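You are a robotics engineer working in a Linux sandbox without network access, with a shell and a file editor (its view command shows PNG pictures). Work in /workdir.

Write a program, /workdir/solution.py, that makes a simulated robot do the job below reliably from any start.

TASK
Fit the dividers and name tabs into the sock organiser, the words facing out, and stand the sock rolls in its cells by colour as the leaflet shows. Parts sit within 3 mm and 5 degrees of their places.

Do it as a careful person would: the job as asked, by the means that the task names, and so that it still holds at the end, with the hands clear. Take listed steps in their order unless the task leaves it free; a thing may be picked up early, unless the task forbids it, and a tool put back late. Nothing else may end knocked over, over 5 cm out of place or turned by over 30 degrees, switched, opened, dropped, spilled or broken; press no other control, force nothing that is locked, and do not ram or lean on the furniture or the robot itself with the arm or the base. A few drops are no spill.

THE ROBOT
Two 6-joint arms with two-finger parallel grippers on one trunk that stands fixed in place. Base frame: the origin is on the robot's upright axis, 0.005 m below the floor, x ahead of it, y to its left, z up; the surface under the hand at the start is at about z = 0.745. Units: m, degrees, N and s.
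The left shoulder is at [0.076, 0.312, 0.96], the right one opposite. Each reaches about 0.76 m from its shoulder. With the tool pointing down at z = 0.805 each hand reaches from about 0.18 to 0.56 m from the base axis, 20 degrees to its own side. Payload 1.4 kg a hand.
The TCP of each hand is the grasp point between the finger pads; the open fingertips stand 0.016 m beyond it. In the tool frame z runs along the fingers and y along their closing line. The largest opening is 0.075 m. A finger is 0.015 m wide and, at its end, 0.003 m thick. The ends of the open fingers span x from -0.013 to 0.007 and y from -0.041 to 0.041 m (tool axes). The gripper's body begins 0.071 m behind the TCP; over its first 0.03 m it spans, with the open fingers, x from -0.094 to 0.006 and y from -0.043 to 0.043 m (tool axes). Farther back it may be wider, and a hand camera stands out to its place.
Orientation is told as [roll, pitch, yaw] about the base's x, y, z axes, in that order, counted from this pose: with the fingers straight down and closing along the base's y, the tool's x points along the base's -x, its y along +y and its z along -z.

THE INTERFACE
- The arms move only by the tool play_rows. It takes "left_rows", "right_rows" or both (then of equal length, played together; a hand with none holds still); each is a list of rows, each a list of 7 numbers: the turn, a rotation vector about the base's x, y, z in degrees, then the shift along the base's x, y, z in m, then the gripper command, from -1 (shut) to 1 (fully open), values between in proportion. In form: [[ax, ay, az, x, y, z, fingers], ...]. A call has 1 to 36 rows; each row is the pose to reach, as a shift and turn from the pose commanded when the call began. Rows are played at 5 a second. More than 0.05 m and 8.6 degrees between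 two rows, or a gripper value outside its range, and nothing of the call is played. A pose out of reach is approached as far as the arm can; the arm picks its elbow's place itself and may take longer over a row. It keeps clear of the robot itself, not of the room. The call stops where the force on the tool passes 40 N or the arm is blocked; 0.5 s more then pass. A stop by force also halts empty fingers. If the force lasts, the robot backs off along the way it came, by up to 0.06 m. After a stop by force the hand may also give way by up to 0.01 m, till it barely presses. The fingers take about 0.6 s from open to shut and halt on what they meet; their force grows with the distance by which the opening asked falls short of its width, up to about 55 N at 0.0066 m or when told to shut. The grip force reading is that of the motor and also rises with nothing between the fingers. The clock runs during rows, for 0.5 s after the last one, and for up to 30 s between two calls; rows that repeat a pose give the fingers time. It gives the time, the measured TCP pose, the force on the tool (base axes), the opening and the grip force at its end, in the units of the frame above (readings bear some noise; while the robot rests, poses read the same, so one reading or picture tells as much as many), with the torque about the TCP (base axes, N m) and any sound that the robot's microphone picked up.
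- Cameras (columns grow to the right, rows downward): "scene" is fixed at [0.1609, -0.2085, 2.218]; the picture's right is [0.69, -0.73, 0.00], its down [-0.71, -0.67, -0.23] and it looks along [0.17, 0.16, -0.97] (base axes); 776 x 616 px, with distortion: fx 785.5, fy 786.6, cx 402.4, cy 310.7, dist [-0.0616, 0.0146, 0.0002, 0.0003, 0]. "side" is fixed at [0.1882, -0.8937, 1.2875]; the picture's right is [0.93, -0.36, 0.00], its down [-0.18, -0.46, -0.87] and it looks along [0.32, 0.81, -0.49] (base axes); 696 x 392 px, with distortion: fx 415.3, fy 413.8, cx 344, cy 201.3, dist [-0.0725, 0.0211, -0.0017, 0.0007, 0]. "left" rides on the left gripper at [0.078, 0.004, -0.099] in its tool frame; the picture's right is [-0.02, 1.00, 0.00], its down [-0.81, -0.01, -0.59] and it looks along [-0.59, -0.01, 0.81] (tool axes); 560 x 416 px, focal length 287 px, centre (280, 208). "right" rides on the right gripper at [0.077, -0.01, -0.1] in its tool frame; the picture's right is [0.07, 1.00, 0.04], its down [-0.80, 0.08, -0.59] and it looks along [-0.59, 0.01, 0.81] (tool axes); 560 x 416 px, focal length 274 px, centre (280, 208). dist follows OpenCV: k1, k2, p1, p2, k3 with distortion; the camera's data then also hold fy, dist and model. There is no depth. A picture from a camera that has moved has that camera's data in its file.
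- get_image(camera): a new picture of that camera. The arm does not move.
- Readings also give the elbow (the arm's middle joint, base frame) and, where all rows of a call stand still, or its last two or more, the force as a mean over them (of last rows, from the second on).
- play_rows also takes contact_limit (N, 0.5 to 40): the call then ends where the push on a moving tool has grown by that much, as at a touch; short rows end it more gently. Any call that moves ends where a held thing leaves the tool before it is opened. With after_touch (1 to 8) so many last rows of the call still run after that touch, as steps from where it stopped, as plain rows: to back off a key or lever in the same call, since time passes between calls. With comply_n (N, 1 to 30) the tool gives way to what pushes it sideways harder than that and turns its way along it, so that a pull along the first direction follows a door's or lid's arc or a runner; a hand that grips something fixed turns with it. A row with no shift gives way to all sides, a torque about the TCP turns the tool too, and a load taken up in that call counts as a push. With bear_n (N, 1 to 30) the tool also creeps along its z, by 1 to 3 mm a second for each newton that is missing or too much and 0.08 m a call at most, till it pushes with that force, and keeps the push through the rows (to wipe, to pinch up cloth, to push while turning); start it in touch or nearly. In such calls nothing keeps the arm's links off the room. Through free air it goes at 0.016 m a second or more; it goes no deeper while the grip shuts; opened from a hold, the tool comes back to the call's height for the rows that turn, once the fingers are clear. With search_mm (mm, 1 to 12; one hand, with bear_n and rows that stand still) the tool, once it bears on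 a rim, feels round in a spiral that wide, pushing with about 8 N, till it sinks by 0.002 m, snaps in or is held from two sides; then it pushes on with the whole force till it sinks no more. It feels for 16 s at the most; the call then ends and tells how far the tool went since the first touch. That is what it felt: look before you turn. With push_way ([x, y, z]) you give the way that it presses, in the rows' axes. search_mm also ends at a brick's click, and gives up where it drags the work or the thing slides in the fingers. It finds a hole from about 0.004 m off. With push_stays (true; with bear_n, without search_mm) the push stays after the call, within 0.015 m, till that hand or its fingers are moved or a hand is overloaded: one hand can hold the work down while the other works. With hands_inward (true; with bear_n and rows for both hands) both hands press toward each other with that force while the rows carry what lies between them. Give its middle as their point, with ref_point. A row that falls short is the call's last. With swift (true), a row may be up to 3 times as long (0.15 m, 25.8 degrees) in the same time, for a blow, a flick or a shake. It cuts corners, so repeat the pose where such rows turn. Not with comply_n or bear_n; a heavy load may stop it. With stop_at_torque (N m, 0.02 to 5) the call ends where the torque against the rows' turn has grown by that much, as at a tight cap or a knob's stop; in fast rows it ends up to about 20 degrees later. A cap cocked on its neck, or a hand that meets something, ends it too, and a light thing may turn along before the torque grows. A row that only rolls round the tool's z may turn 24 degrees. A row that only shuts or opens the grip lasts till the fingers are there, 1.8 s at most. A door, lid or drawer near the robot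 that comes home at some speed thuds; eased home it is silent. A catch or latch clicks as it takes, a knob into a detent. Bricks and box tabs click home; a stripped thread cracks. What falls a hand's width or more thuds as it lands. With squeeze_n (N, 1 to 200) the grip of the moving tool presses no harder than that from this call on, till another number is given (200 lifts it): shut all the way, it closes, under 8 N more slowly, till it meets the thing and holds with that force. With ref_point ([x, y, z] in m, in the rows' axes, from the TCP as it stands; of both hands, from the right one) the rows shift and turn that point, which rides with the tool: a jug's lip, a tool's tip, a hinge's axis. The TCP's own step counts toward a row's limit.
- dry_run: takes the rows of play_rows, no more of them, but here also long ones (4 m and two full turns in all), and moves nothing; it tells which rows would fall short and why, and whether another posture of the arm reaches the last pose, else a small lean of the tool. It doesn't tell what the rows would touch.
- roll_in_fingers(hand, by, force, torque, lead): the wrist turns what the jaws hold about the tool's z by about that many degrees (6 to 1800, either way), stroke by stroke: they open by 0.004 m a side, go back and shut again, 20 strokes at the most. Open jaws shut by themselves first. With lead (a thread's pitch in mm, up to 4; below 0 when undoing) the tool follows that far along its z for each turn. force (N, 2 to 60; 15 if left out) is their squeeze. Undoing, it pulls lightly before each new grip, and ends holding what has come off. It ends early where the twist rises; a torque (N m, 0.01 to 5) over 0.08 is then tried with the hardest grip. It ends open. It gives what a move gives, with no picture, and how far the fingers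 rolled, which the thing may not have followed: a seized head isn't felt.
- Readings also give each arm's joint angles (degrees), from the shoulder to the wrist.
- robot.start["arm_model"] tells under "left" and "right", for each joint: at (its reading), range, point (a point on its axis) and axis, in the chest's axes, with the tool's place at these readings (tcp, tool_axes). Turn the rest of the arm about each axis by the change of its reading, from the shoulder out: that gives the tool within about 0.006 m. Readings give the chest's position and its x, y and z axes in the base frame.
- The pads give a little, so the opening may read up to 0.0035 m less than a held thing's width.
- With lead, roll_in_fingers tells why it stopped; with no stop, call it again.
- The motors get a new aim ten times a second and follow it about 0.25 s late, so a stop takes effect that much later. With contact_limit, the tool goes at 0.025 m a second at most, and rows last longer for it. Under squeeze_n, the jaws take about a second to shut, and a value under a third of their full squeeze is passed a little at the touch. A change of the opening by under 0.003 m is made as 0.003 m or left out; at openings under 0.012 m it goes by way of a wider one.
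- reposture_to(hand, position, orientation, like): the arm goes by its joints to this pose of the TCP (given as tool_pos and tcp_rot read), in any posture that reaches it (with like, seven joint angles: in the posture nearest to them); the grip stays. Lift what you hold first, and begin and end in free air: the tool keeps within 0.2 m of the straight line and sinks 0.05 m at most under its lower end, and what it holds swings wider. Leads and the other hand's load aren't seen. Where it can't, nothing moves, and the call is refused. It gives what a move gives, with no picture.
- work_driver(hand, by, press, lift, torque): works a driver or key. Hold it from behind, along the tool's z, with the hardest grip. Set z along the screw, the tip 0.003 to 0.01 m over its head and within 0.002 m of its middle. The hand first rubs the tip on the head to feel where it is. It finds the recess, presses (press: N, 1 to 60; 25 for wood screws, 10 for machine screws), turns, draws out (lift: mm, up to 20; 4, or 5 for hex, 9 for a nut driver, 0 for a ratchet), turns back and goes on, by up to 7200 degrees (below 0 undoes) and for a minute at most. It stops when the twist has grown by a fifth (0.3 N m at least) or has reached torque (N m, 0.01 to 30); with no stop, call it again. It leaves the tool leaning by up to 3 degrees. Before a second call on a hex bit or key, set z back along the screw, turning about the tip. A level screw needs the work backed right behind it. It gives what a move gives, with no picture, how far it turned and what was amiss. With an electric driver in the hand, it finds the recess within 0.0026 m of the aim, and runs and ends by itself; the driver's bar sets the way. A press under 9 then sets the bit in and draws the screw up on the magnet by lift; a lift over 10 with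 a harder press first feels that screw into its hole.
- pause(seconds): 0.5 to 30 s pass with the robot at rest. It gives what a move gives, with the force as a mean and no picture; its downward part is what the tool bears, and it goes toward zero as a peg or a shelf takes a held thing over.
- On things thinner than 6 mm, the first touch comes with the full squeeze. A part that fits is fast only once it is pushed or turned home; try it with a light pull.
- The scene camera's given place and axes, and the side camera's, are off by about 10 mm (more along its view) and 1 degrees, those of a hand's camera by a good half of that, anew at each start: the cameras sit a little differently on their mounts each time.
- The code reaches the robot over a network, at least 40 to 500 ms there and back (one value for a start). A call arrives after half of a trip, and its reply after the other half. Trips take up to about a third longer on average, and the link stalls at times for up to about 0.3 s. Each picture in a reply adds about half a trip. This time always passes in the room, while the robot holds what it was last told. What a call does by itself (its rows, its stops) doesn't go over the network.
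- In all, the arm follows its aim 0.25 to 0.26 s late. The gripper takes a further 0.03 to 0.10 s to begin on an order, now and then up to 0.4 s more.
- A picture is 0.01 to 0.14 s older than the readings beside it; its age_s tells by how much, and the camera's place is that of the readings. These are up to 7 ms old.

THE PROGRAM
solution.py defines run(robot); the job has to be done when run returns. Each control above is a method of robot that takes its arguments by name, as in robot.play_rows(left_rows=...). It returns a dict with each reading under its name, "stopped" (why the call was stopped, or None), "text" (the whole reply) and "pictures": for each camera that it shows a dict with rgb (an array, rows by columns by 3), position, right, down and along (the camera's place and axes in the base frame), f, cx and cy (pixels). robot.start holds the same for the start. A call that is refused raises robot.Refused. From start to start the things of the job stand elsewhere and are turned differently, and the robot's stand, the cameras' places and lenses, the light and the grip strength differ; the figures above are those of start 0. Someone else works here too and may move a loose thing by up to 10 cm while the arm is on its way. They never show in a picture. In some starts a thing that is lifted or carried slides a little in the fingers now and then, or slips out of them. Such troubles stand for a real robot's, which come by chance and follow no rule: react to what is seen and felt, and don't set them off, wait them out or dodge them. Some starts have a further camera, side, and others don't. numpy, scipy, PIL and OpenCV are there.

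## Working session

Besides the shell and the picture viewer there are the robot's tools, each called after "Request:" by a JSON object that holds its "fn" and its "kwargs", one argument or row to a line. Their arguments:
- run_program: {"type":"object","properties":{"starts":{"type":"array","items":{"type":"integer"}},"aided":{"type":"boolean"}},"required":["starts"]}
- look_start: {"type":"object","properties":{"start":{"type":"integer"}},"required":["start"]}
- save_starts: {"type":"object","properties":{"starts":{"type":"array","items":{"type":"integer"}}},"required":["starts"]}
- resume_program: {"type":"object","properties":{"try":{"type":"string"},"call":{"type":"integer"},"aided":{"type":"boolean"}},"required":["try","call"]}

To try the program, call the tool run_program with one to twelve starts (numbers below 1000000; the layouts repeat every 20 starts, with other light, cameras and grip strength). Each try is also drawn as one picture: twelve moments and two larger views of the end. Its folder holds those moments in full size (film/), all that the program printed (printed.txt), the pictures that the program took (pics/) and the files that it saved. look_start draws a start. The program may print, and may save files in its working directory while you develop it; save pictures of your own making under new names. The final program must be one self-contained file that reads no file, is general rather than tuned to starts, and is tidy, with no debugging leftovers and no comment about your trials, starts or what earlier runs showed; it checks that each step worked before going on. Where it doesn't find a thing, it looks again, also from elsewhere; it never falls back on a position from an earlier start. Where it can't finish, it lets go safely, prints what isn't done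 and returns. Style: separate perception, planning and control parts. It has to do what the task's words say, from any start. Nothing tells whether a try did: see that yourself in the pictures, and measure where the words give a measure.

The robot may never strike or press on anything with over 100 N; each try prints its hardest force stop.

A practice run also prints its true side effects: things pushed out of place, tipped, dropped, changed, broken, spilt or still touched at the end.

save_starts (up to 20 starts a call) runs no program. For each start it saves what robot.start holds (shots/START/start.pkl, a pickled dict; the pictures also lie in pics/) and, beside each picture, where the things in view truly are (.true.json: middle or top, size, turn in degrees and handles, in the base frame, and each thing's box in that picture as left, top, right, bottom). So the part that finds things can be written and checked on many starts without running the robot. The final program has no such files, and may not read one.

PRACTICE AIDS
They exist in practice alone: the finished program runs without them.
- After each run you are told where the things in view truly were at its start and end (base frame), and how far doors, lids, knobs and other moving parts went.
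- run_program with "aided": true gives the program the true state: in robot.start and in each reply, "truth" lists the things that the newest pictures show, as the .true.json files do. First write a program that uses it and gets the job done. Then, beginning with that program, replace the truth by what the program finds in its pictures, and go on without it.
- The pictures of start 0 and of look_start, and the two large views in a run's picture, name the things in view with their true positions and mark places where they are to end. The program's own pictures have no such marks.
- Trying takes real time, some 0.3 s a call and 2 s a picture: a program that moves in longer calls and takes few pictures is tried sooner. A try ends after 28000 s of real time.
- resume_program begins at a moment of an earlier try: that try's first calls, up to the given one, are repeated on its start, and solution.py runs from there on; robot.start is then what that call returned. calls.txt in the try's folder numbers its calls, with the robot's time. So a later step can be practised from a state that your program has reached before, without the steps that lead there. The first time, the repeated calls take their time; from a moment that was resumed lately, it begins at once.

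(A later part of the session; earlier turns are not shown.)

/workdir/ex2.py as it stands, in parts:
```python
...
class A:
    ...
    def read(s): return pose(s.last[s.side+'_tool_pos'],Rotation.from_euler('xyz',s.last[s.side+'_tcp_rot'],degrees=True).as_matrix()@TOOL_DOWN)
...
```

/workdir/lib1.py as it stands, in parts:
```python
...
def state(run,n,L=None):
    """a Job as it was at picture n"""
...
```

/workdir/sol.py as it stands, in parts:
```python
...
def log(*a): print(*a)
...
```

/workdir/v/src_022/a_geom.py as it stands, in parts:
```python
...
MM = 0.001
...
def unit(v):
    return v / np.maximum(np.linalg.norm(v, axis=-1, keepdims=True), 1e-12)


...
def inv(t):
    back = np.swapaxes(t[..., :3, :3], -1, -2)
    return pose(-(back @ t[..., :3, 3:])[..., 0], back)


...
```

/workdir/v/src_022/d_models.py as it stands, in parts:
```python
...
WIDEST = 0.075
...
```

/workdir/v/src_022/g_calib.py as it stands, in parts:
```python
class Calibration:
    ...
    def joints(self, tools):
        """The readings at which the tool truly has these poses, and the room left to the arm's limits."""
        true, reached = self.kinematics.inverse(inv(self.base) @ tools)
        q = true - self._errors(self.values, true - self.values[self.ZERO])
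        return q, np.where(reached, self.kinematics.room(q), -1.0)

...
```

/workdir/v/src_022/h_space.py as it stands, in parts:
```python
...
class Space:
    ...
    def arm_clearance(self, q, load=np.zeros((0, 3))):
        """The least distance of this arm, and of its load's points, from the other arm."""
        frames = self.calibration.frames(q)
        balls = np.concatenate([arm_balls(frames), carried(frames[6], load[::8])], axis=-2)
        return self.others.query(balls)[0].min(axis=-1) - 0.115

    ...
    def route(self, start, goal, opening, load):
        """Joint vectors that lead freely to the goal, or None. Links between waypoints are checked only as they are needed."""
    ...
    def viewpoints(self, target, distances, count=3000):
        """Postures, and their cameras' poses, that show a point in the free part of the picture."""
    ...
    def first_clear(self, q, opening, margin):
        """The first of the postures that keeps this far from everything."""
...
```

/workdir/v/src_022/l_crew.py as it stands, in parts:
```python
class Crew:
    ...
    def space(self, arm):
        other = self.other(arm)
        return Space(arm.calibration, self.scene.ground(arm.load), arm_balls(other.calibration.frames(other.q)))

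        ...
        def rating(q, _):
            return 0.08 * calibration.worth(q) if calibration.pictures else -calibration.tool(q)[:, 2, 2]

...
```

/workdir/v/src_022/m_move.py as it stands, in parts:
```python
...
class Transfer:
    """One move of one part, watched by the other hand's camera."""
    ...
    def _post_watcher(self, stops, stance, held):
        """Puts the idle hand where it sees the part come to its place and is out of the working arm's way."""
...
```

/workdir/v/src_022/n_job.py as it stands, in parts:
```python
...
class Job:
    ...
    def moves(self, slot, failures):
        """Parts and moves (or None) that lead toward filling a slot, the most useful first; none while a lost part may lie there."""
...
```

```bash
cd /workdir && cat src/k_arm.py src/i_plan.py
```

```text
# =============================================================================
# Control: the arms
# =============================================================================

class Setback(Exception):
    """A step didn't go as planned; the job looks again and makes a new plan."""


@contextlib.contextmanager
def tolerated():
    """Reports a setback and goes on."""
    try:
        yield
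    except Setback as setback:
        print(f"Setback: {setback}.")


class Arm:
    """Moves one arm by its joints' readings and tells where its tool truly is."""

    ROWS_PER_CALL = 36
    SLACK = 0.15 * DEG
    FRICTION = np.radians([0.16, 0.45, 0.18, 0.25, 0.26, 0.2])

    def __init__(self, robot, side):
        self.robot, self.side, self.reply = robot, side, robot.start
        self.kinematics = Kinematics(robot.start, side)
        self.read_seat, self.calibration = inv(self.read_tool) @ View(robot.start["pictures"][side]).told, None
        self.q = self.aim = self.kinematics.inverse(self.read_tool)[0]
        self.play, self.droop = np.zeros(6), np.zeros(3)
        self.grip = self.opening
        self.load, self.held = None, None

    def __str__(self):
        return f"{self.side} hand"

    def reading(self, name):
        return self.reply[f"{self.side}_{name}"]

    @property
    def read_tool(self):
        turn = Rotation.from_euler("xyz", self.reading("tcp_rot"), degrees=True).as_matrix()
        return pose(self.reading("tool_pos"), turn @ TOOL_DOWN)

    @property
    def tool(self):
        return self.calibration.tool(self.q, self.play)

    @property
    def opening(self):
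        return self.reading("width")

    def hand(self):
        return hand_parts(self.tool, self.opening)

    def links(self):
        return arm_parts(self.calibration.frames(self.q), self.tool @ self.calibration.seat)

    def _note(self, reply):
        """Takes in the readings of a reply; the tool's pose refines the coarsely told joint angles."""
        self.reply = reply
        coarse = self.kinematics.from_reading(self.reading("joint angles"))
        tools = self.kinematics.forward(coarse + np.vstack([np.zeros(6), np.eye(6)]) * 0.1 * DEG)
        scale = np.repeat([0.1 * MM, 0.1 * DEG], 3)
        change = (between(tools[0], tools[1:]) / scale).T
        fine = np.linalg.solve(change.T @ change + 0.3 * np.eye(6), change.T @ (between(tools[0], self.read_tool) / scale))
        self._turn_to(coarse + fine * 0.1 * DEG)

    def note_picture(self, view):
        """Takes in where the camera is read to be, since the arm still creeps a little after a call."""
        self._turn_to(self.kinematics.inverse(view.told @ inv(self.read_seat))[0])

    def _turn_to(self, q):
        self.q, self.play = q, np.clip(self.play + (q - self.q) / self.SLACK, -1, 1)

    def send(self, aims, **options):
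        """Plays one row for each joint vector; gives the reason if the call was stopped."""
        aims = np.atleast_2d(aims)
        for first in range(0, len(aims), self.ROWS_PER_CALL):
            batch = aims[first:first + self.ROWS_PER_CALL]
            start, tools = self.kinematics.forward(self.aim), self.kinematics.forward(batch)
            rows = np.c_[rotvec(tools[:, :3, :3] @ start[:3, :3].T) / DEG, tools[:, :3, 3] - start[:3, 3],
                         np.full(len(batch), np.clip(2 * self.grip / WIDEST - 1, -1, 1))]
            try:
                self._note(self.robot.play_rows(**{f"{self.side}_rows": rows.tolist()}, **options))
            except self.robot.Refused as refusal:
                return str(refusal)
            self.aim, reason = batch[-1], self.reply["stopped"]
            if reason or "out of reach" in self.reply["text"]:
                log("!!", reason, [line for line in self.reply["text"].splitlines() if "reach" in line or "sound" in line], (batch[[0, -1]] / DEG).round())
                distance, angle = gap(tools[-1], self.read_tool)
                self._take_up_slack()
                if reason or distance > 0.01 or angle > 2 * DEG:
                    return reason or "it fell short"
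        return None

    def _take_up_slack(self):
        """After a stop the commanded pose is unknown; this makes it the pose that the tool has."""
        self.aim = self.q
        try:
            self._note(self.robot.reposture_to(hand=self.side, position=list(self.reading("tool_pos")),
                                               orientation=list(self.reading("tcp_rot")), like=list(self.reading("joint angles"))))
        except self.robot.Refused:
            self.droop = np.zeros(3)
        log("!! resync", (self.q - self.aim) / DEG, self.reply["text"][:12])

    def run(self, aims, **options):
        reason = self.send(aims, **options)
        if reason:
            raise Setback(f"the {self} was stopped: {reason}")

    def paced(self, way, step=0.03, turn=7 * DEG):
        """Joint vectors along a way, so close together that the tool keeps to these steps."""
        way = np.vstack([self.aim, way])
        fine = np.concatenate([np.linspace(a, b, 40, endpoint=False) for a, b in zip(way, way[1:])] + [way[-1:]])
        tools = self.kinematics.forward(fine)
        distances, angles = gap(tools[:-1], tools[1:])
        joints = np.abs(np.diff(fine, axis=0)).max(axis=1)
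        clock = np.r_[0, np.cumsum(np.max([distances / step, angles / turn, joints / turn], axis=0) + 1e-9)]
        ticks = np.linspace(0, clock[-1], int(np.ceil(clock[-1])) + 1)[1:]
        return np.stack([np.interp(ticks, clock, joint) for joint in fine.T], axis=1)

    def glide(self, tool, step=0.02):
        """Moves the tool straight to a pose, leading each joint by its friction and play."""
        distance, angle = gap(self.tool, tool)
        line = blend(self.tool, tool, np.linspace(0, 1, int(max(distance / step, angle / (5 * DEG))) + 2))
        q, room = self.calibration.joints(shifted(line, self.droop))
        if room[1:].min() < 0.3 * DEG:
            raise Setback(f"the {self} can't reach that far")
        way = np.tanh(2 * np.diff(q, axis=0) / self.FRICTION)
        play = np.clip(self.play + 2 * way, -1, 1) * self.calibration.values[Calibration.PLAY]
        self.run(q[1:] + way * self.FRICTION - play)

    def withdraw(self, tool):
        """Goes straight back up to a free pose, also if a stop breaks the way."""
        for _ in range(3):
            with tolerated():
                return self.glide(tool, 0.012)

    def miss(self, tool):
        """How far the tool, or the farthest end of its load, is from a pose: sideways and upward."""
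        points = np.zeros((1, 3)) if self.load is None else apply(self.held, self.load.shape.corners)
        offsets = apply(self.tool, points) - apply(tool, points)
        return np.hypot(offsets[:, 0], offsets[:, 1]).max(), self.tool[2, 3] - tool[2, 3]

    def settle(self, tool, sideways, upward, tries=6):
        """Corrects the tool in free air till it is within these distances of a pose."""
        for _ in range(tries):
            aside, above = self.miss(tool)
            if aside < sideways and abs(above) < upward:
                break
            self.glide(tool)
            self.droop = np.clip(self.droop + 0.2 * (tool - self.tool)[:3, 3], -3 * MM, 3 * MM)
        log("   settle", _, (np.array(self.miss(tool)) / MM).round(1), (self.droop / MM).round(1))

    def set_grip(self, opening, **options):
        self.grip = opening
        self.run(self.aim, **options)


# =============================================================================
# Planning: grips, and moves that bring a part to its place
# =============================================================================

def pinches(shape, closing, angles, spots, ahead=6, fee=0):
    """Tool poses, widths and weaknesses of grips that close along one axis of a part, with some spots ahead of the TCP."""
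    forward = -Z if closing[2] == 0 else Y
    turns = np.c_[np.cross(closing, forward), closing, forward] @ rot(np.multiply.outer(angles, Y) * DEG)
    grips = (pose(spots[:, None] * MM, turns) @ pose(-ahead * MM * Z)).reshape(-1, 4, 4)
    width, skin, holds = np.ptp(shape.corners @ closing), shape.skin(0.002), []
    for side in (-1, 1):
        flat = carried(inv(grips), skin[skin @ closing * side > width / 2 - 0.3 * MM])[..., ::2] / MM
        touched = np.all((flat > (-8, -12)) & (flat < (5.5, 14.5)), axis=-1, keepdims=True)
        count = touched.sum(axis=1, keepdims=True) + 1e-9
        scatter = ((flat - (flat * touched).sum(axis=1, keepdims=True) / count) ** 2 * touched / count).sum(axis=(1, 2))
        holds.append(np.sqrt(scatter) + 1e-3)
    hold = np.min(holds, axis=0)
    weakness = fee + (4 / hold) ** 2 + (np.linalg.norm(grips[:, :3, 3], axis=1) / 0.06) ** 2
    return grips[hold > 2.4], np.full(len(grips), width)[hold > 2.4], weakness[hold > 2.4]


class Handling:
    """How one kind of part may be held and set down.

    twins: the turns that leave it looking the same; rests: the rotations in which it lies still on a flat top;
    lift: how far it has to rise to be free; releases: the heights and leans from which it may be let go, with their costs;
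    makeshifts: further ones, for where those won't do; tumbles: yet more, from which it falls onto its side;
    probes: how far (mm) along and across it to aim aside if it is held up.
    A grip across the part's narrowest way lines it up best, so the others cost more for its last move.
    """

    def __init__(self, families, twins, rests, lift, releases, makeshifts, squeeze, probes=(), tumbles=()):
        self.grips, self.widths, self.weakness = map(np.concatenate, zip(*families))
        self.twins, self.rests, self.lift, self.squeeze = pose(rotation=twins), rests, lift, squeeze
        self.releases, self.makeshifts, self.tumbles = releases, makeshifts, list(tumbles)
        self.probes = [level(along * MM, across * MM, 0, 0) for along, across in ((0, 0), *probes)]
        self.last_fees = 12.0 * (self.widths > self.widths.min() + MM)

    def all_releases(self, place):
        return self.releases + (self.makeshifts if is_upright(place) else self.tumbles)


def is_upright(place):
    return place[2, 2] > 0.9


@functools.cache
def handling(shape):
    def falls(*heights):
        return [(height * MM, 0.0, height / 2.5 if shape is ROLL else (height / 8) ** 2) for height in heights]

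    def leans(*options):
        return [(height * MM, side * lean * DEG, fee) for height, lean, fee in options for side in (-1, 1)]

    upright = np.eye(3)[None]
    if shape is ROLL:
        angles = np.r_[-90:-69:10, -65:-29:5, -20:41:10]
        return Handling([pinches(ROLL, Y, angles, lattice([0], [0], [25, 22, 18, 8]))], spun(rot([0 * X, np.pi * X]), 10),
                        np.concatenate([upright, spun(rot(X * np.pi / 2), 45, 180)]), 0.072, falls(0, 3), falls(6, 9, 13, 18), 20)
    if shape is TAB:
        angles = np.r_[-180:-60:15, -60:-30:5, -30:30:15, 30:60:5, 60:180:15]
        by_ends = [pinches(TAB, s * X, angles, lattice([0], [-4, -2, -0.7, 0.7, 2, 4], [2, 5, 7, 9]), 16) for s in (-1, 1)]
        by_ridge = [pinches(TAB, s * X, np.arange(-45, 46, 5), lattice([0], [-2, 2], [10.5, 11.5, 12.5, 13.5]), 16, 2) for s in (-1, 1)]
        by_faces = [pinches(TAB, s * Y, np.arange(0, 360, 10), lattice([-9, 0, 9], [0], [6])) for s in (-1, 1)]
        return Handling(by_ends + by_ridge + by_faces, upright, spun(rot([X * np.pi / 2, -X * np.pi / 2]), 45), 0.045,
                        falls(0, 3, 6, 9), falls(11, 13) + leans((0, 4, 1), (4, 7, 2.5), (7, 10, 4)), 25,
                        [(0, 1.3), (0, -1.3), (0, 2.6), (0, -2.6)], leans((2.5, 10, 1), (4.5, 20, 2), (6, 30, 4)))
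    return Handling([pinches(shape, Y, np.arange(-60, 41, 10), lattice(np.arange(-80, 81, 10), [0], [8, 14]))], spun(upright, 180),
                    upright[:0], 0.052, falls(0) + leans((28, 4, 5), (28, 7, 6.5)), falls(5, 10, 15), 200,
                    [(1.4, 0), (-1.4, 0), (0, 1.2), (0, -1.2), (2.8, 0), (-2.8, 0)])


@dataclass
class Stance:
    """Where a tool takes or leaves a part, how wide its fingers are there, and the free pose above."""
    cost: float
    tool: np.ndarray
    opening: float
    hover: np.ndarray


@dataclass
class Move:
    arm: object
    grip: np.ndarray
    width: float
    take: Stance
    leave: Stance
    place: np.ndarray


def stances(space, ways, grips, widths, place, releases=((0.0, 0.0, 0.0),), twins=None):
    """The best stance for each grip of a part at a place, as one stance of arrays; impossible ones cost infinitely."""
    heights, leans, fees = np.transpose(releases)[:, :, None, None, None]
    tools = shifted(place @ pose(rotation=rot(X * leans)), heights * Z) @ (ways.twins if twins is None else twins)[:, None] @ grips
    closing = tools[..., :3, 1]
    hovers = shifted(tools, unit(Z - closing[..., 2:] * closing) * (ways.lift - heights))
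    costs = fees[..., 0] + 0.5 * (1 + tools[..., 2, 2]) + 3 * closing[..., 2] ** 2
    costs[(tools[..., 2, 2] > -0.3) | (abs(closing[..., 2]) > 0.72)] = np.inf
    openings = np.broadcast_to(widths, costs.shape).copy()

    def joint_room(some):
        q, room = space.calibration.joints(np.array([tools[some], hovers[some]]))
        costs[some] += space.calibration.stray(q).max(axis=0) / (2 * MM)
        return np.where((np.abs(q[0] - q[1]).max(axis=1) < 40 * DEG) & space.is_easy(q[0]), room.min(axis=0), -1)

    def open_fingers(some):
        choices = np.minimum(openings[some] + 2 * MM * np.array([[10], [7], [4.5], [3]]), WIDEST)
        lane = np.array([tools[some], 0.7 * tools[some] + 0.3 * hovers[some]])
        slack = np.array([np.minimum(space.finger_clearance(lane, wide).min(axis=0), (wide - openings[some]) / 2) for wide in choices])
        openings[some] = choices[slack.argmax(axis=0), np.arange(slack.shape[1])]
        return slack.max(axis=0)

    demands = [(joint_room, Space.LEAST_ROOM, 4 * DEG),
               (lambda some: space.body_clearance(tools[some]), MM, 2 * MM),
               (lambda some: space.body_clearance(shifted(hovers[some], 6 * MM * Z)), 3 * MM, 2 * MM),
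               (lambda some: space.finger_clearance(tools[some], openings[some]), MM, 1.5 * MM),
               (open_fingers, MM, 3 * MM)]
    for measure, least, ample in demands:
        left = np.argwhere(np.isfinite(costs))
        for first in range(0, len(left), 300):
            batch = tuple(left[first:first + 300].T)
            leeway = measure(batch)
            costs[batch] += np.where(leeway > least, (ample / np.maximum(leeway, least)) ** 2, np.inf)
    best = costs.reshape(-1, len(grips)).argmin(axis=0), np.arange(len(grips))
    return Stance(*(values.reshape((-1, len(grips)) + values.shape[3:])[best] for values in (costs, tools, openings, hovers)))


def one_of(many, index):
    return Stance(many.cost[index], many.tool[index], many.opening[index], many.hover[index])


def spare_places(shape, ground, count=6):
    """Free poses in which a part can wait: on the tray's posts or in its racks, and on some well spread, roomy spots."""
    places, skin = holders(shape), shape.skin(0.006)
    bare = Ground([Thing("tray", TRAY, pose())])
    places = [place for place in places if np.all(ground.height(apply(place, skin * 1.2)) == bare.height(apply(place, skin * 1.2)))]
    spots = lattice(np.arange(-0.13, 0.131, 0.005), np.arange(-0.39, 0.391, 0.005), [0.0])
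    room, apart = ground.clearance(spots, -MM) - np.linalg.norm(shape.corners[:, :2], axis=1).max(), np.full(len(spots), 0.2)
    for _ in range(count):
        best = np.argmax(np.minimum(room, 0.028) * apart * (1 - abs(spots[:, 1]) - spots[:, 0]))
        apart = np.minimum(apart, np.linalg.norm(spots - spots[best], axis=1))
        for turn in handling(shape).rests:
            place = pose(spots[best] - (shape.corners @ turn[2]).min() * Z, turn)
            if ground.clearance(apply(place, skin), -MM).min() > 6 * MM:
                places.append(place)
    return places


def alike(a, b):
    """How much (0 to 1) two poses of a tool resemble each other."""
    distance, angle = gap(a, b)
    return 1 / (1 + (distance / 0.015) ** 2 + (angle / 0.3) ** 2)


class Planner:
    """Finds the next move that brings a part toward its place, by way of spare places if one grip won't do."""

    PER_MOVE = 3.0

    def __init__(self, part, spaces):
        self.part, self.spaces, self.ways = part, spaces, handling(part.shape)
        self.ground, self.shunned = next(iter(spaces.values())).ground, []
        self.weakness = np.array([self.ways.weakness + self._fouls(space) for space in spaces.values()])
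        self.takes = self._stances(part.pose)
        self.effort = (self._costs(self.takes) + self.weakness).min()

    def _fouls(self, space):
        points = carried(self.ways.grips, body_points(space.calibration.seat))
        gaps = self.part.shape.distance(points.reshape(-1, 3), 0.02).reshape(points.shape[:2])
        return np.where(gaps.min(axis=1) > 0.01, 0, np.inf)

    def _stances(self, place, *releases):
        of_arms = [stances(space, self.ways, self.ways.grips, self.ways.widths, place, *releases) for space in self.spaces.values()]
        for many, tool in itertools.product(of_arms, self.shunned):
            many.cost += 1.5 * alike(tool, many.tool)
        return of_arms

    @staticmethod
    def _costs(of_arms):
        return np.array([many.cost for many in of_arms])

    def shun(self, moves):
        """Makes the grips and places dearer that are like those of some moves which failed."""
        for move in moves:
            self.shunned.append(move.leave.tool)
            self.weakness[list(self.spaces).index(move.arm)] += alike(move.grip, self.ways.grips)

    def _best_move(self, places, leaves, onward):
        totals = (self._costs(self.takes) + self.weakness + np.array([self._costs(many) for many in leaves])
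                  + np.reshape(onward, (-1, 1, 1)))
        place, arm, grip = np.unravel_index(totals.argmin(), totals.shape)
        return totals.min(), Move(list(self.spaces)[arm], self.ways.grips[grip], self.ways.widths[grip],
                                  one_of(self.takes[arm], grip), one_of(leaves[place][arm], grip), places[place])

    def move_aside(self):
        places = spare_places(self.part.shape, self.ground)
        places = [place for place in places if gap(place, self.part.pose)[0] > 0.04]
        if not places:
            return None
        cost, move = self._best_move(places, [self._stances(place) for place in places], np.zeros(len(places)))
        return move if np.isfinite(cost) else None

    def _last_stances(self, goal):
        for releases in (self.ways.releases, self.ways.all_releases(goal)):
            of_arms = self._stances(goal, releases)
            for many in of_arms:
                many.cost += self.ways.last_fees
            if (self._costs(of_arms) + self.weakness).min() < 2 * self.PER_MOVE:
                break
        return of_arms

    def move_to(self, goal):
        places, leaves = [goal], [self._last_stances(goal)]
        cost, move = self._best_move(places, leaves, [0])
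        floor = self.effort + (self._costs(leaves[0]) + self.weakness).min()
        if cost > floor + self.PER_MOVE:
            for place in spare_places(self.part.shape, self.ground):
                places.append(place)
                leaves.append(self._stances(place, self.ways.releases[:None if is_upright(place) else 1]))
            costs = np.array([self._costs(many) for many in leaves])
            onward = np.r_[0, np.full(len(places) - 1, np.inf)]
            for _ in range(2):
                in_hand = (costs + onward[:, None, None]).min(axis=0) + self.weakness + self.PER_MOVE
                onward = np.minimum(onward, (costs + in_hand).min(axis=(1, 2)))
            cost, move = self._best_move(places, leaves, onward)
            if cost > floor + 4 * self.PER_MOVE:
                leaves[1:] = [self._stances(place, self.ways.all_releases(place)) for place in places[1:]]
                cost, move = self._best_move(places, leaves, onward)
        log("plan", self.part, round(cost, 2), "floor", round(floor, 2), move.arm, (self.part.pose[:3, 3] / MM).round(), (move.place[:3, 3] / MM).round(), "costs", np.array([move.take.cost, move.leave.cost]), "open", np.array([move.take.opening, move.leave.opening]) / MM, "tilt", np.arccos(-np.array([move.take.tool[2, 2], move.leave.tool[2, 2]]).clip(-1, 1)) // DEG, "drop", round((move.leave.tool @ inv(move.grip) - move.place)[2, 3] / MM))
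        return move if np.isfinite(cost) else None
```

```bash
cd /workdir && ls runs/022_start173 | head -20; cat t46.py | head -30; cat src/f_find.py
```

```text
calls.txt
film
film.png
log.pkl
pics
printed.txt
solution.py
# roll placing errors in the tool's level axes
from lib1 import *
import re,glob,sys
num=lambda s:np.array(re.findall(r'-?\d+\.?\d*(?:e[-+]\d+)?|inf',s),float)
rows=[]
for f in sorted(sum([glob.glob(f'runs/{r}/log.pkl') for r in sys.argv[2:]],[])):
    L=pickle.load(open(f,'rb'))
    for b in open(f.replace('log.pkl','printed.txt')).read().split('\n== ')[1:]:
        if sys.argv[1] not in b.split('\n')[0] or 'placed' not in b or 'Setback' in b: continue
        b+='\n';b=b[:b.index('\n',b.index('placed'))];G=lambda k:[l for l in b.split('\n') if l.strip().startswith(k)];g=lambda k:num(G(k)[-1])
        side='left' if 'left hand' in G('plan')[-1] else 'right';n=int(num([l for l in G('look') if side in l][-1])[0]);T=L[n]['tool']
        y=T[:2,1];x=np.array([-y[1],y[0]]);p=g('placed');pl=g('plan');r=unit(pl[5:7]*MM-L[n]['first'][0][:2,3])
        if abs(p[2])>3: continue
        rows.append([p[:2]@x,p[:2]@y,p[:2]@r,np.degrees(np.arcsin(T[2,0])),g('leave')[3],g('leave')[2],g('settle')[1],g('settle')[2],g('load')[0],g('load')[4],x@r])
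        print(f.split('/')[1][9:],side[0],np.array(rows[-1]).round(1))
R=np.array(rows);print('ex ey er tilt drop open lagxy lagz loadx loadry x.r');print(R.mean(0),R.std(0));print(np.corrcoef(R.T)[:3])
PLAUSIBLE = 0.42
TRAY_COLOUR = (1, 0.86, 0.78)
WOOD = (30, 0.45)
TINTS = {"red sock roll": (356, 0.6), "pink sock roll": (335, 0.35), "yellow sock roll": (40, 0.63),
         "white sock roll": (0, 0.1), "teal sock roll": (194, 0.46), "blue sock roll": (231, 0.48),
         "orange name tab": (21, 0.66), "yellow name tab": (38, 0.63), "green name tab": (119, 0.4)}


def locate_fixed_camera(view, tray):
    """Finds the tray in a fixed camera's picture and sets that camera's pose in the tray's frame; gives the support."""
    usual = Thing("tray", TRAY, level(0.45, 0.02, 0.745, 0))
    grid = lattice(np.arange(-0.16, 0.16, 0.008), np.arange(-0.2, 0.2, 0.008), np.arange(-15, 16, 1.5) * DEG)
    places, results = usual.pose @ pose(grid * (1, 1, 0), rot(grid * Z)), []
    for place in search(usual, places, spread(3, 3, 8, 0.1, 0.1, 0.5), [Sighting(view, usual, [], 4)], (4, 2.5, 1.5), 8):
        view.pose = inv(place) @ view.told
        fit = refine({view: (view.pose, spread(25, 25, 25, 1, 1, 1))}, [(view, tray)], [], (4, 2.5, 1.5, 1), 2)
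        results.append((fit.support()[0], view.pose))
    support, view.pose = max(results, key=lambda result: result[0])
    return support


def find_slid(thing, view, scenery):
    """The pose in which an overview shows the tray or the organiser; one far from the expected has to fit clearly better."""
    near, far = (Thing(thing.kind, thing.shape, thing.pose) for _ in range(2))
    others = [other for other in scenery if other is not thing]
    fits = {near: refine({near: (thing.pose, spread(0.5, 0.5, 0.01, 0.001, 0.001, 0.2))}, [(view, near)], others, (4, 2.5, 1.5)),
            far: follow(far, [view], others, spread(50, 50, 0.01, 0.001, 0.001, 1.6 / thing.shape.radius), 40000)}
    best = far if fits[far].rank(0.04) > fits[near].rank() else near
    return best.pose if fits[best].support()[0] > PLAUSIBLE and fits[best].merit() > 15 else thing.pose


def locate_hand_camera(view, covariance, landmarks, scenery):
    """Corrects a view's expected pose by the things whose places are known."""
    def fit_from(guess):
        view.pose = guess
        return refine({view: (expected, 4 * covariance)}, [(view, thing) for thing in landmarks], scenery, (4, 2.5, 1.5, 1), 4), view.pose

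    expected, doubt = view.pose, np.sqrt(np.diag(covariance))
    sightings = [Sighting(view, thing, scenery, 6) for thing in landmarks]
    results = [fit_from(expected)]
    if results[0][0].support()[0] < 0.5 or (doubt[:3].max() / 0.2 + doubt[3:].max()) * view.focal[0] > 2.5:
        steps = CHANCE.multivariate_normal(np.zeros(6), 3 * covariance, 5000)
        results += map(fit_from, search(view, nudged(expected, steps), covariance / 9, sightings, (6, 4, 2.5, 1.5), 3))
    fit, view.pose = max(results, key=lambda result: result[0].support()[0])
    return fit


def follow(thing, views, scenery, doubt, count=1500):
    """Finds a thing near the pose in which it is expected."""
    def fit_from(guess):
        thing.pose = guess
        return refine({thing: (expected, doubt)}, [(view, thing) for view in views], scenery, (4, 2.5, 1.5)), thing.pose

    expected = thing.pose
    steps = CHANCE.multivariate_normal(np.zeros(6), doubt, count)
    jitter = doubt / 9 * (1500 / count) ** 0.5
    guesses = search(thing, nudged(expected, steps), jitter, [Sighting(view, thing, scenery) for view in views], (5, 3, 1.5), 3)
    fit, thing.pose = max(map(fit_from, [expected, *guesses]), key=lambda result: result[0].rank())
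    return fit


def texture(thing, views, scenery, marks):
    """How well (0 to 1) the views show like edges at the marks on a thing; unseen marks count as a toss-up."""
    sightings = [s for s in (Sighting(view, thing, scenery, 2, marks) for view in views) if len(s)]
    found = sum(len(s) * s.agreement(inv(s.view.pose) @ thing.pose, np.hypot(1.5, s.wobble)) for s in sightings)
    return (found + 2) / (sum(map(len, sightings)) + 5)


def colours(thing, view, scenery, points):
    """The colours that a view shows at points on a thing, less those that are overexposed."""
    seen = Sighting(view, thing, scenery, 1, (points, np.ones_like(points)))
    rgb = view.sample(view.rgb, view.project(apply(thing.pose, seen.points))) if len(seen) else np.zeros((0, 3))
    return np.vstack([(99, 99, 99), rgb[rgb.max(axis=1) < 250]])


def tint(thing, views, scenery):
    """A thing's colour, judged against the tray's, as a complex number: its angle is the hue, its length the saturation."""
    tray, floor = Thing("tray", TRAY, pose()), lattice(np.arange(-145, 150, 15), np.arange(-405, 410, 15), [0]) * MM
    rgb = np.concatenate([colours(thing, view, scenery, thing.shape.skin(0.002)) / np.median(colours(tray, view, scenery, floor), axis=0)
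                          for view in views])
    hue, saturation, _ = cv2.cvtColor((rgb[None] * TRAY_COLOUR).astype(np.float32), cv2.COLOR_RGB2HSV)[0].T
    vivid = (saturation * np.exp(1j * hue * DEG))[saturation >= np.median(saturation)]
    return complex(np.median(vivid.real), np.median(vivid.imag))


def off_colour(seen, parts):
    """How far a seen tint is from the one that each of some parts should have."""
    hue, saturation = np.transpose([TINTS.get(str(part), WOOD) for part in parts])
    return abs(seen - saturation * np.exp(1j * hue * DEG))


def credence(thing, views, scenery, fit):
    """How sure (0 to 1) a fit is; PLAUSIBLE lies between what true parts and what clutter give."""
    share = fit.support()[0]
    if thing.shape is ROLL:
        return (share + texture(thing, views, scenery, SPIRAL)) / 2
    if thing.shape is TAB:
        facing = [view for view in views if abs(unit(apply(inv(thing.pose), view.pose[:3, 3]))[1]) > 0.35]
        return share - max(texture(thing, facing, scenery, BLANK) - 0.3, 0) / 2
    return share


@dataclass
class Doubt:
    """How far a thing may be from its expected pose: ever wider covariances, each of which has to fit better by the margin."""
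    steps: list
    margin: float


UNTOUCHED = Doubt([spread(1.5, 1.5, 0.5, 0.4, 0.4, 1.5), spread(7, 7, 1, 2, 2, 10)], 0.08)
IN_HAND = Doubt([spread(1, 0.7, 1, 0.7, 1, 0.7), spread(10, 0.7, 8, 1, 15, 1), spread(35, 2, 15, 5, 40, 5)], 0.07)
LET_GO = Doubt([spread(2, 2, 0.3, 0.25, 0.25, 1.5), spread(4, 4, 8, 8, 8, 8)], 0.17)


def track(thing, views, scenery, doubt, tool=None, enough=0.85):
    """Follows a thing within a doubt, which holds in level axes or in those of the tool that has it; gives the credence.

    A wider step is tried unless the credence is enough. Poses that reach into the tray or the organiser count less.
    """
    expected, results, margin = thing.pose, [], max(doubt.margin, 0.16 * (thing.shape is ROLL))
    frame = pose(expected[:3, 3]) if tool is None else tool
    for step, covariance in enumerate(doubt.steps):
        thing.pose = expected
        fit = follow(thing, views, scenery, carried_over(covariance, inv(frame) @ expected), 500 * 5 ** step)
        results.append((fit.rank(margin * step + intrusion(thing, scenery) / 0.01), credence(thing, views, scenery, fit), thing.pose))
        log("      track", step, round(results[-1][0], 1), round(results[-1][1], 2), np.array([fit.support(v) for v in views]).ravel(), between(frame, thing.pose @ inv(expected) @ frame) / np.repeat([MM, DEG], 3))
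        _, trust, thing.pose = max(results, key=lambda result: result[0])
        if trust > (PLAUSIBLE + 0.08 if step else enough):
            break
    return trust


def is_gone(thing, views, scenery):
    """Whether the views show a thing's place well, but not the thing."""
    likeness, others = Thing(thing.kind, thing.shape, thing.pose), [other for other in scenery if other is not thing]
    fit = refine({likeness: (thing.pose, spread(1, 1, 1, 1, 1, 1))}, [(view, likeness) for view in views], others)
    return fit.expected() > 80 and fit.support()[0] < 0.3 and credence(likeness, views, others, fit) < PLAUSIBLE - 0.04


def clearances(thing, local, scenery):
    """How far points of a thing lie outside the table and all other things."""
    points = apply(thing.pose, local)
    apart = [other.shape.distance(apply(inv(other.pose), points), 0.01) for other in scenery if other is not thing]
    return np.min(apart + [points[:, 2] - TABLE], axis=0)


def overlap(thing, scenery):
    """The share of a thing that would lie inside others."""
    return np.mean(clearances(thing, thing.shape.core, scenery) < -0.5 * MM - thing.shape.WOBBLE)


def intrusion(thing, scenery):
    """How much deeper than the models' errors allow a thing would reach into the tray or the organiser."""
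    fixtures = [other for other in scenery if other.shape in (TRAY, ORGANISER)]
    return max(-clearances(thing, thing.shape.skin(0.002), fixtures).min() - MM - 2 * thing.shape.WOBBLE, 0)


def oddity(thing, scenery):
    """How much it speaks against a pose that the thing would lie inside other things, or on nothing."""
    return 3 * overlap(thing, scenery) + max(clearances(thing, thing.shape.skin(0.004), scenery).min() - 3 * MM, 0) / 0.03


def lying_turns(shape, thorough):
    """The rotations in which a shape usually lies on a flat top, or all in which it can, as far as its outline tells them apart."""
    upright, flat = np.eye(3)[None], rot(X * np.pi / 2)
    if shape is TAB:
        return spun(rot([0 * X, X * np.pi / 2, Y * np.pi / 2]), 10, 180)
    if shape is ROLL:
        return np.concatenate([upright, spun(flat, 10, 180)]) if thorough else upright
    return np.concatenate([spun(upright, 1.5, 180), spun(flat, 2)]) if thorough else rot(np.arange(-15, 16)[:, None] * DEG * Z)


def leads(shape, turns, charts, spots, radius, organiser, count):
    """Poses near some spots in which the charts may show a shape, the likeliest first."""
    tile, heights = 0.04, [1, 5, 9, 13, 17] if shape is TAB else [shape.corners[:, 2].max() / MM - 1]
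    centres = lattice(np.arange(-0.2, 0.3, tile) + tile / 2, np.arange(-0.6, 0.59, tile) + tile / 2, [0])
    poses, scores = [], []
    for centre in centres[cKDTree(spots[:, :2]).query(centres[:, :2])[0] < radius]:
        floors = [0, 8, 30, 52] if covers(organiser, centre, tile / 2) else [0]
        grid = lattice(*[np.arange(-tile / 2, tile / 2, 2 * MM)] * 2, np.unique(np.add.outer(floors, heights)) * MM)
        table = sum(chart.sweep(shape, turns, centre + grid, colourful=shape is TAB) for chart in charts)
        best = np.argsort(-table.max(axis=0))[:200]
        poses.append(pose(centre + grid[best], turns[table.argmax(axis=0)[best]]))
        scores.append(table.max(axis=0)[best])
    poses, scores = np.concatenate(poses), np.concatenate(scores)
    for _ in range(count):
        lead = poses[scores.argmax()]
        log("   lead", round(float(scores.max()) - 0.353 * len(charts), 2), (lead[:3, 3] / MM).round())
        scores[shape.distance(apply(inv(lead), poses[:, :3, 3]), 0.03) < 6 * MM + 0.25 * np.ptp(shape.corners[:, 1])] = 0
        yield lead


def pin_down(shape, lead, views, scenery):
    """Fits a shape, or the other divider's, to a lead in close views, whichever way it lies; gives the thing and its credence."""
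    results = []

    def attempt(shape, guess, doubt, count):
        thing = Thing("", shape, guess)
        fit = (follow(thing, views, scenery, doubt, count) if count else
               refine({thing: (guess, doubt)}, [(view, thing) for view in views], scenery, (6, 3, 1.5)))
        trust = credence(thing, views, scenery, fit) - oddity(thing, scenery)
        results.append(((trust - Fit.CLUTTER) * fit.expected(), thing, trust))

    def best():
        return max(results, key=lambda result: result[0])[1:]

    if shape is TAB:
        turns, places = spun(turn_onto(directions(200), Z), 12), lead[:3, 3] + lattice(*[np.arange(-9, 10, 2) * MM] * 3)
        table = sum(Chart(view, []).sweep(shape, turns, places) for view in views)
        for row in np.argsort(-table.max(axis=1))[:20]:
            attempt(TAB, pose(places[table[row].argmax()], turns[row]), spread(4, 4, 4, 15, 15, 15), 0)
        for flipped in best()[0].pose @ pose(rotation=rot(np.eye(3) * np.pi)):
            attempt(TAB, flipped, spread(1, 1, 2, 5, 2, 2), 300)
        return best()
    attempt(shape, lead, spread(3, 3, 3, 2, 2, 2) if shape is ROLL else spread(20, 3, 3, 4, 1, 1.5), 3000)
    if best()[1] < PLAUSIBLE + 0.05:
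        nearer = shifted(lead, 0.02 * unit(views[-1].pose[:3, 3] - lead[:3, 3]))
        attempt(shape, nearer, spread(12, 12, 20, 35, 35, 35) if shape is ROLL else spread(20, 15, 15, 70, 7, 7), 30000)
    if shape is not ROLL:
        for _, board, _ in list(results):
            for kind, flip, shift in itertools.product((SHORT_DIVIDER, LONG_DIVIDER), (0, np.pi), (-1, 0, 1)):
                by_notch = shift * PITCH * MM * (1 if kind is shape else 0.5)
                attempt(kind, board.pose @ pose(by_notch * X, rot(flip * X)), spread(12, 0.7, 0.7, 2, 0.3, 0.3), 200)
    return best()
```

```bash
cd /workdir && cat > t83.py <<'E'
# roll placing errors against camera-to-axis angle and watcher presence
from lib1 import *
import re,glob,sys
num=lambda s:np.array(re.findall(r'-?\d+\.?\d*(?:e[-+]\d+)?|inf',s),float)
rows=[]
for f in sorted(sum([glob.glob(f'runs/{r}/log.pkl') for r in sys.argv[1:]],[])):
    L=pickle.load(open(f,'rb'));un=[];tot=0
    for b in open(f.replace('log.pkl','printed.txt')).read().split('\n== ')[1:]:
        if 'placed' not in b or 'Setback' in b: continue
        b+='\n';b=b[:b.index('\n',b.index('placed'))];G=lambda k:[l for l in b.split('\n') if l.strip().startswith(k)];g=lambda k:num(G(k)[-1])
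        side='left' if 'left hand' in G('plan')[-1] else 'right';n=int(num([l for l in G('look') if side in l][-1])[0]);T=L[n]['tool']
        watched=side not in G('look')[-1];tot+=1
        if not watched: un.append(f"{b.split()[0][:3]}{b.split()[1][0]}{side[0]}#{n}")
        if 'roll' not in b.split('\n')[0]: continue
        ang=np.degrees(np.arccos(unit(T[:3,:3]@(.078,0,-.099))[2]));p=g('placed')
        rows.append([ang,watched,np.hypot(*p[:2])])
    print(f.split('/')[1],tot,un)
R=np.array(rows)
for lo,hi in((0,12),(12,22),(22,32),(32,45),(45,60),(60,75),(75,140)):
    for w in (0,1):
        e=R[(R[:,0]>=lo)&(R[:,0]<hi)&(R[:,1]==w),2]
        if len(e):print(lo,hi,w,len(e),np.percentile(e,[50,80,100]).round(1))
E
python3 t83.py '019_*' '020_*' '022_*'
```

```text
Traceback (most recent call last):
  File "/workdir/t83.py", line 11, in <module>
    side='left' if 'left hand' in G('plan')[-1] else 'right';n=int(num([l for l in G('look') if side in l][-1])[0]);T=L[n]['tool']
                                                                                                                      ~^^^
IndexError: list index out of range
```

```bash
cd /workdir && sed -i "s/;T=L\[n\]\['tool'\]/\n        if n>=len(L): continue\n        T=L[n]['tool']/" t83.py && python3 t83.py '019_*' '020_*' '022_*'
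```

```text
019_start120 8 ['shodr#52', 'grenr#167']
019_start121 22 ['yelnr#81', 'teasr#205', 'pinsl#217']
019_start123 22 ['shodl#60']
019_start124 29 ['yelnr#132', 'oranr#139', 'oranr#152', 'teasl#252', 'yelnr#291', 'yelnr#313']
019_start127 22 ['oranr#105']
019_start131 28 ['shodr#58', 'teasr#267']
020_start120 24 ['whisl#226']
020_start142 29 []
020_start148 28 ['teasl#232']
020_start149 28 ['oranr#108', 'grenr#138', 'whisl#294']
020_start150 30 ['teasl#231', 'teasl#456']
020_start158 25 []
022_start169 24 []
022_start170 30 ['grenr#120', 'yelnr#141', 'yelsl#188', 'teasl#265']
022_start172 24 ['redsl#177', 'teasl#214', 'pinsl#222']
022_start173 38 ['redsl#238', 'redsl#245', 'redsl#252', 'redsl#259', 'redsl#266', 'redsl#273', 'redsl#280', 'redsl#287', 'redsl#294', 'redsl#301', 'redsl#308', 'redsl#315', 'whisl#330']
022_start174 26 []
022_start175 22 []
0 12 0 7 [1.1 1.9 7.8]
0 12 1 5 [0.8 2.1 2.4]
12 22 0 12 [7.  7.4 7.8]
12 22 1 1 [0.9 0.9 0.9]
32 45 0 3 [0.8 3.7 5.6]
32 45 1 110 [1.1 1.8 9.4]
45 60 1 21 [0.8 1.4 3. ]
60 75 1 49 [1.  1.6 2.8]
75 140 0 5 [1.6 1.7 1.9]
75 140 1 38 [1.2 1.6 2.7]
```

```bash
cd /workdir && cat lib1.py | tail -40; cat t50.py; cat src/g_calib.py
```

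```text
    p=e['picture'];v=View(p if p['rgb'].ndim==3 else dict(p,rgb=cv2.imdecode(p['rgb'],1)));v.pose=e['pose'];v.blocked=np.unpackbits(e['blocked'])[:v.blocked.size].reshape(v.blocked.shape);return v
def crop(v,p,mm=32,out=200,im=None,k=1):
    c=v.project(np.array([p]))[0];r=mm*MM*v.focal[0]/apply(inv(v.pose),p)[2]
    s=out/2/r;im=v.rgb if im is None else im
    return cv2.warpAffine(im,np.array([[s/k,0,out/2-s*c[0]+s*(.5/k-.5)],[0,s/k,out/2-s*c[1]+s*(.5/k-.5)]]),(out,out),flags=cv2.INTER_CUBIC)
def cropdraw(v,p,things,scen,mm=32,out=200,col=(255,0,255)):
    im=crop(v,p,mm,out);c=v.project(np.array([p]))[0];s=out/2/(mm*MM*v.focal[0]/apply(inv(v.pose),p)[2])
    for t in things:
        S=Sighting(v,t,scen,2)
        for x,y in (v.project(apply(t.pose,S.points))-c)*s+out/2: cv2.circle(im,(int(round(x)),int(round(y))),1 if out>=260 else 0,col,-1)
    return im
def ideal(i):
    s=st(i);W,th=true_world(i);cal={}
    for side in('left','right'):
        c=Calibration(Kinematics(s,side),inv(W),inv(rd(s,side))@View(s['pictures'][side]).told);cal[side]=c
    return W,th,cal
def tilt(T): return round(float(np.arccos(np.clip(-T[2,2],-1,1))/DEG))
SH={'short divider':SHORT_DIVIDER,'long divider':LONG_DIVIDER,'name tab':TAB,'sock roll':ROLL}
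def parts(e): return [Thing(k,SH[k],p,c) for k,c,p in e['parts']]
BASE=[Thing('tray',TRAY,pose()),Thing('organiser',ORGANISER,pose())]
class FakeRobot:
    class Refused(Exception): pass
    def __init__(s,i): s.start=st(i if os.path.exists(f'shots/{i}') else i%20)
def state(run,n,L=None):
    """a Job as it was at picture n"""
    import sol
    L=L or runlog(run+'/');i=int(run.split('start')[1]);job=Job(FakeRobot(i));sc=job.scene;e=L[n]
    sc.organiser.pose=e['org']
    free=list(sc.parts)
    for k,c,p in e['parts']:
        t=[t for t in free if (t.kind,t.colour)==(k,c)][0];free.remove(t);t.pose=p;t.found=True
    W,th,cal=ideal(i if os.path.exists(f'shots/{i}') else i%20)
    for arm in job.crew.arms:
        c=arm.calibration=cal[arm.side];arm.q=job.crew.parking(arm)
        for x in L[:n+1]:
            if x.get('side')==arm.side:
                c.first_foot,c.first_seat=x.get('first',(c.first_foot,c.first_seat));arm.q=arm.aim=x['q'];arm.play=x['play'];arm.reply=dict(arm.reply,**{arm.side+'_width':x['opening']})
                if x['share']>.38 and x['count']>40: c.pictures.append((x['q'],x['play'],x['pose'],np.linalg.inv(x['cov']+c.SCATTER)))
        c._solve();c._solve()
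    return job
from lib1 import *
import sys
job=state(sys.argv[1],int(sys.argv[2]));print([(round(a.calibration.bias/MM,1),round(a.calibration.doubt/MM,1)) for a in job.crew.arms])
for s in job.in_order(job.slots[int(sys.argv[3]):int(sys.argv[4])]):
    for _ in range(4):
        if job.shortfall(s)<.7: break
        t0=time.time();part,m=next(((p,m) for p,m in job.moves(s,[]) if m),(None,None))
        if not m: break
        c=m.arm.calibration;q=c.joints(np.array([m.take.tool,m.take.hover,m.leave.tool,m.leave.hover]))[0];print('     ',round(time.time()-t0),'elbow',(q[:,2]/DEG).round(),'stray',(c.stray(q)/MM).round(1),'roll',(q[::2,5]/DEG).round())
        part.pose=m.place
class Calibration:
    """Learns from located pictures where an arm's tool and camera truly are, in the tray's frame.

    Its unknowns: the pose of the arm's foot, the camera's seat, and each joint's zero, sag, play and ripple.
    doubt is about how far off the hand's place may still be, and bias how far the joints' errors move it.
    """

    FOOT, SEAT, ZERO, SAG, PLAY, SINE, COSINE = (slice(6 * k, 6 * k + 6) for k in range(7))
    MASSES = (0.0, 1.5, 1.0, 0.5, 0.4, 0.7)
    USUAL = np.r_[0, 0, 0, 0, -0.9, np.zeros(14), 0.045, 0, 0.62, 0.8, 0, -0.1, np.zeros(17)] * DEG
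    DOUBT = np.r_[np.array([16, 14, 14]) * MM, np.array([0.2, 0.35, 1.2]) * DEG,
                  np.array([4, 4, 9]) * MM, np.array([0.4, 0.4, 0.4]) * DEG,
                  np.array([0.1, 0.35, 0.4, 2.4, 1.3, 2.6]) * DEG, np.array([0.01, 0.02, 0.02, 0.2, 0.2, 0.01]) * DEG,
                  np.array([0.04, 0.02, 0.02, 0.02, 0.02, 0.04]) * DEG, np.tile([0.02, 0.09, 0.04, 0.1, 0.03, 0.04], 2) * DEG]
    SCATTER = spread(0.45, 0.45, 0.35, 0.06, 0.06, 0.07)
    TYPICAL = np.radians([0, 30, 10, -45, 0, 0])
    ENOUGH_PICTURES = 8

    def __init__(self, kinematics, base, seat):
        self.kinematics, self.first_foot, self.first_seat = kinematics, base @ pose(kinematics.foot), seat
        self.values, self.covariance = self.USUAL.copy(), np.diag(self.DOUBT ** 2)
        self.pictures = []
        self._sum_up()

    def _base(self, values):
        return nudged(self.first_foot, values[..., self.FOOT]) @ pose(-self.kinematics.foot)

    @property
    def base(self):
        """The frame in which the arm's readings hold."""
        return self._base(self.values)

    @property
    def seat(self):
        """The camera's pose in the tool's frame."""
        return nudged(self.first_seat, self.values[self.SEAT])

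    def _sum_up(self):
        self.doubt = np.sqrt(np.diag(self._covariances(self.TYPICAL[None], 0.0)[0])[:3].max())
        unmoved = self.values * np.r_[0, 0, 0, 1, 1, 0, np.ones(len(self.values) - 6)]
        self.bias = gap(*(self._tool(values, self.TYPICAL, 0.0) for values in (unmoved, 0 * unmoved)))[0]

    def stray(self, q):
        """How much farther off the hand's place may be near full stretch, where the readings of a biased arm grow unreliable."""
        return np.maximum(self.bias + self.doubt / 2 - 0.02 * self.kinematics.bend(q), 0)

    def _stray_covariance(self, q):
        return np.diag(np.repeat([(0.5 * self.stray(q)) ** 2, 0], 3))

    def _loads(self, q):
        frames = self.kinematics.frames(q)
        middles = [(a[..., :3, 3] + b[..., :3, 3]) / 2 for a, b in zip(frames, frames[1:])]
        middles[5] = frames[5][..., :3, 3] - 0.08 * frames[5][..., :3, 2]
        loads = []
        for j, axis in enumerate(Kinematics.AXES):
            lever = sum(m * (c - frames[j][..., :3, 3]) for m, c in zip(self.MASSES[j:], middles[j:]))
            loads.append((np.cross(lever, -9.81 * Z) * (frames[j][..., :3, :3] @ axis)).sum(axis=-1))
        return np.stack(loads, axis=-1)

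    def _errors(self, values, q, play=0.0):
        return (values[..., self.ZERO] + values[..., self.SAG] * self._loads(q) + values[..., self.PLAY] * play
                + values[..., self.SINE] * np.sin(2 * q) + values[..., self.COSINE] * np.cos(2 * q))

    def _tool(self, values, q, play):
        return self._base(values) @ self.kinematics.forward(q + self._errors(values, q, play))

    def _cameras(self, q, play):
        """The camera's poses at readings q, and their change with each unknown."""
        values = (self.values + np.vstack([0 * self.DOUBT, np.diag(self.DOUBT) * 0.01]))[:, None]
        cameras = self._tool(values, q, play) @ nudged(self.first_seat, values[..., self.SEAT])
        return cameras[0], np.moveaxis(between(cameras[0], cameras[1:]), 0, -1) / (self.DOUBT * 0.01)

    def tool(self, q, play=0.0):
        return self._tool(self.values, q, play)

    def frames(self, q):
        return [self.base @ frame for frame in self.kinematics.frames(q + self._errors(self.values, q))]

    def _covariances(self, q, play):
        changes = self._cameras(q, play)[1]
        return changes @ self.covariance @ np.swapaxes(changes, 1, 2) + self.SCATTER

    def camera(self, q, play):
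        """The camera's expected pose and its covariance."""
        return self.tool(q, play) @ self.seat, self._covariances(q[None], play)[0] + self._stray_covariance(q)

    def worth(self, q):
        """How much a picture from each of these postures would teach."""
        return np.linalg.slogdet(self._covariances(q, 0.0))[1]

    def joints(self, tools):
        """The readings at which the tool truly has these poses, and the room left to the arm's limits."""
        true, reached = self.kinematics.inverse(inv(self.base) @ tools)
        q = true - self._errors(self.values, true - self.values[self.ZERO])
        return q, np.where(reached, self.kinematics.room(q), -1.0)

    def learn_picture(self, q, play, camera, covariance):
        self.pictures.append((q, play, camera, np.linalg.inv(covariance + self.SCATTER + self._stray_covariance(q))))
        self._solve()

    def change_frame(self, change):
        """Carries all that was learnt over into the frame of a tray that has been moved."""
        self.first_foot = change @ self.first_foot
        self.pictures = [(q, play, change @ camera, weight) for q, play, camera, weight in self.pictures]

    def _solve(self):
        q, play, seen, weights = map(np.array, zip(*self.pictures))
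        for turn in range(3):
            normal = np.diag(self.DOUBT ** -2.0)
            slope = normal @ (self.USUAL - self.values)
            cameras, changes = self._cameras(q, play)
            misses = between(cameras, seen)
            trust = 1 / (1 + min(turn, 1) * np.einsum("ni,nij,nj->n", misses, weights, misses) / 25)
            weighted = np.swapaxes(changes, 1, 2) @ weights * trust[:, None, None]
            normal += (weighted @ changes).sum(axis=0)
            slope += np.einsum("nij,nj->i", weighted, misses)
            self.covariance = np.linalg.inv(normal)
            self.values = self.values + self.covariance @ slope
        self._sum_up()
```

```bash
cd /workdir && cat > t84.py <<'E'
# why a watcher isn't posted
from lib1 import *
import sys
for a in sys.argv[1:]:
    run,n,k=a.split(':');job=state(run,int(n));s=job.slots[int(k)]
    part,m=next(((p,m) for p,m in job.moves(s,[]) if m),(None,None))
    tr=Transfer(job.crew,part,m)
    def tv(arm,target,distances,rating,space=None):
        for d,cnt in((distances,3000),((.3,.55),6000)):
            q,c=space.viewpoints(target,d,cnt);ap=np.flatnonzero(space.arm_clearance(q[:600])>.025)[:250]
            r=rating(q[ap],c[ap]) if len(ap) else np.zeros(1)
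            g=space.first_clear(q[ap][np.argsort(-r)],WIDEST,.018+1.5*arm.calibration.doubt) if len(ap) else None
            m.arm.q=m.arm.calibration.joints(m.take.hover)[0]
            print('  ',d,len(q),len(ap),r.max().round(2),g is not None,g is not None and job.crew.space(arm).route(arm.q,g,WIDEST,np.zeros((0,3))) is not None,round(arm.calibration.bias/MM,1))
        return True
    job.crew.take_view=tv
    tr._post_watcher([m.take.tool,m.take.hover],m.leave,inv(m.grip))
E
python3 t84.py 022_start173:233:13 022_start173:325:15 022_start170:183:10 022_start172:217:18 2>&1 | cut -c1-170
```

```text
plan red sock roll 1.93 floor 2.17 left hand [ 54. 238.  30.] [34.  0. 39.] costs [0.21 0.41] open [70. 64.] tilt [31. 29.] drop 0
   (0.22, 0.42) 339 0 0.0 False False 8.5
   (0.3, 0.55) 333 29 0.17 True True 8.5
plan white sock roll 2.05 floor 2.34 left hand [186. 377.  28.] [-100.    0.   39.] costs [0.26 0.61] open [70. 59.] tilt [32. 34.] drop 0
   (0.22, 0.42) 298 31 0.79 True True 8.5
   (0.3, 0.55) 177 56 0.76 True True 8.5
plan yellow sock roll 1.68 floor 1.97 left hand [-58. 362.  32.] [-34.  67.  39.] costs [0.13 0.53] open [70. 59.] tilt [15. 20.] drop 0
   (0.22, 0.42) 254 36 0.59 True True 11.3
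   (0.3, 0.55) 305 162 0.64 True True 11.3
plan pink sock roll 1.73 floor 1.99 left hand [-56. 185.  31.] [-49. -92.  39.] costs [0.12 0.14] open [70. 70.] tilt [3. 0.] drop 0
   (0.22, 0.42) 346 13 0.51 True True 13.1
   (0.3, 0.55) 227 25 0.48 True True 13.1
```

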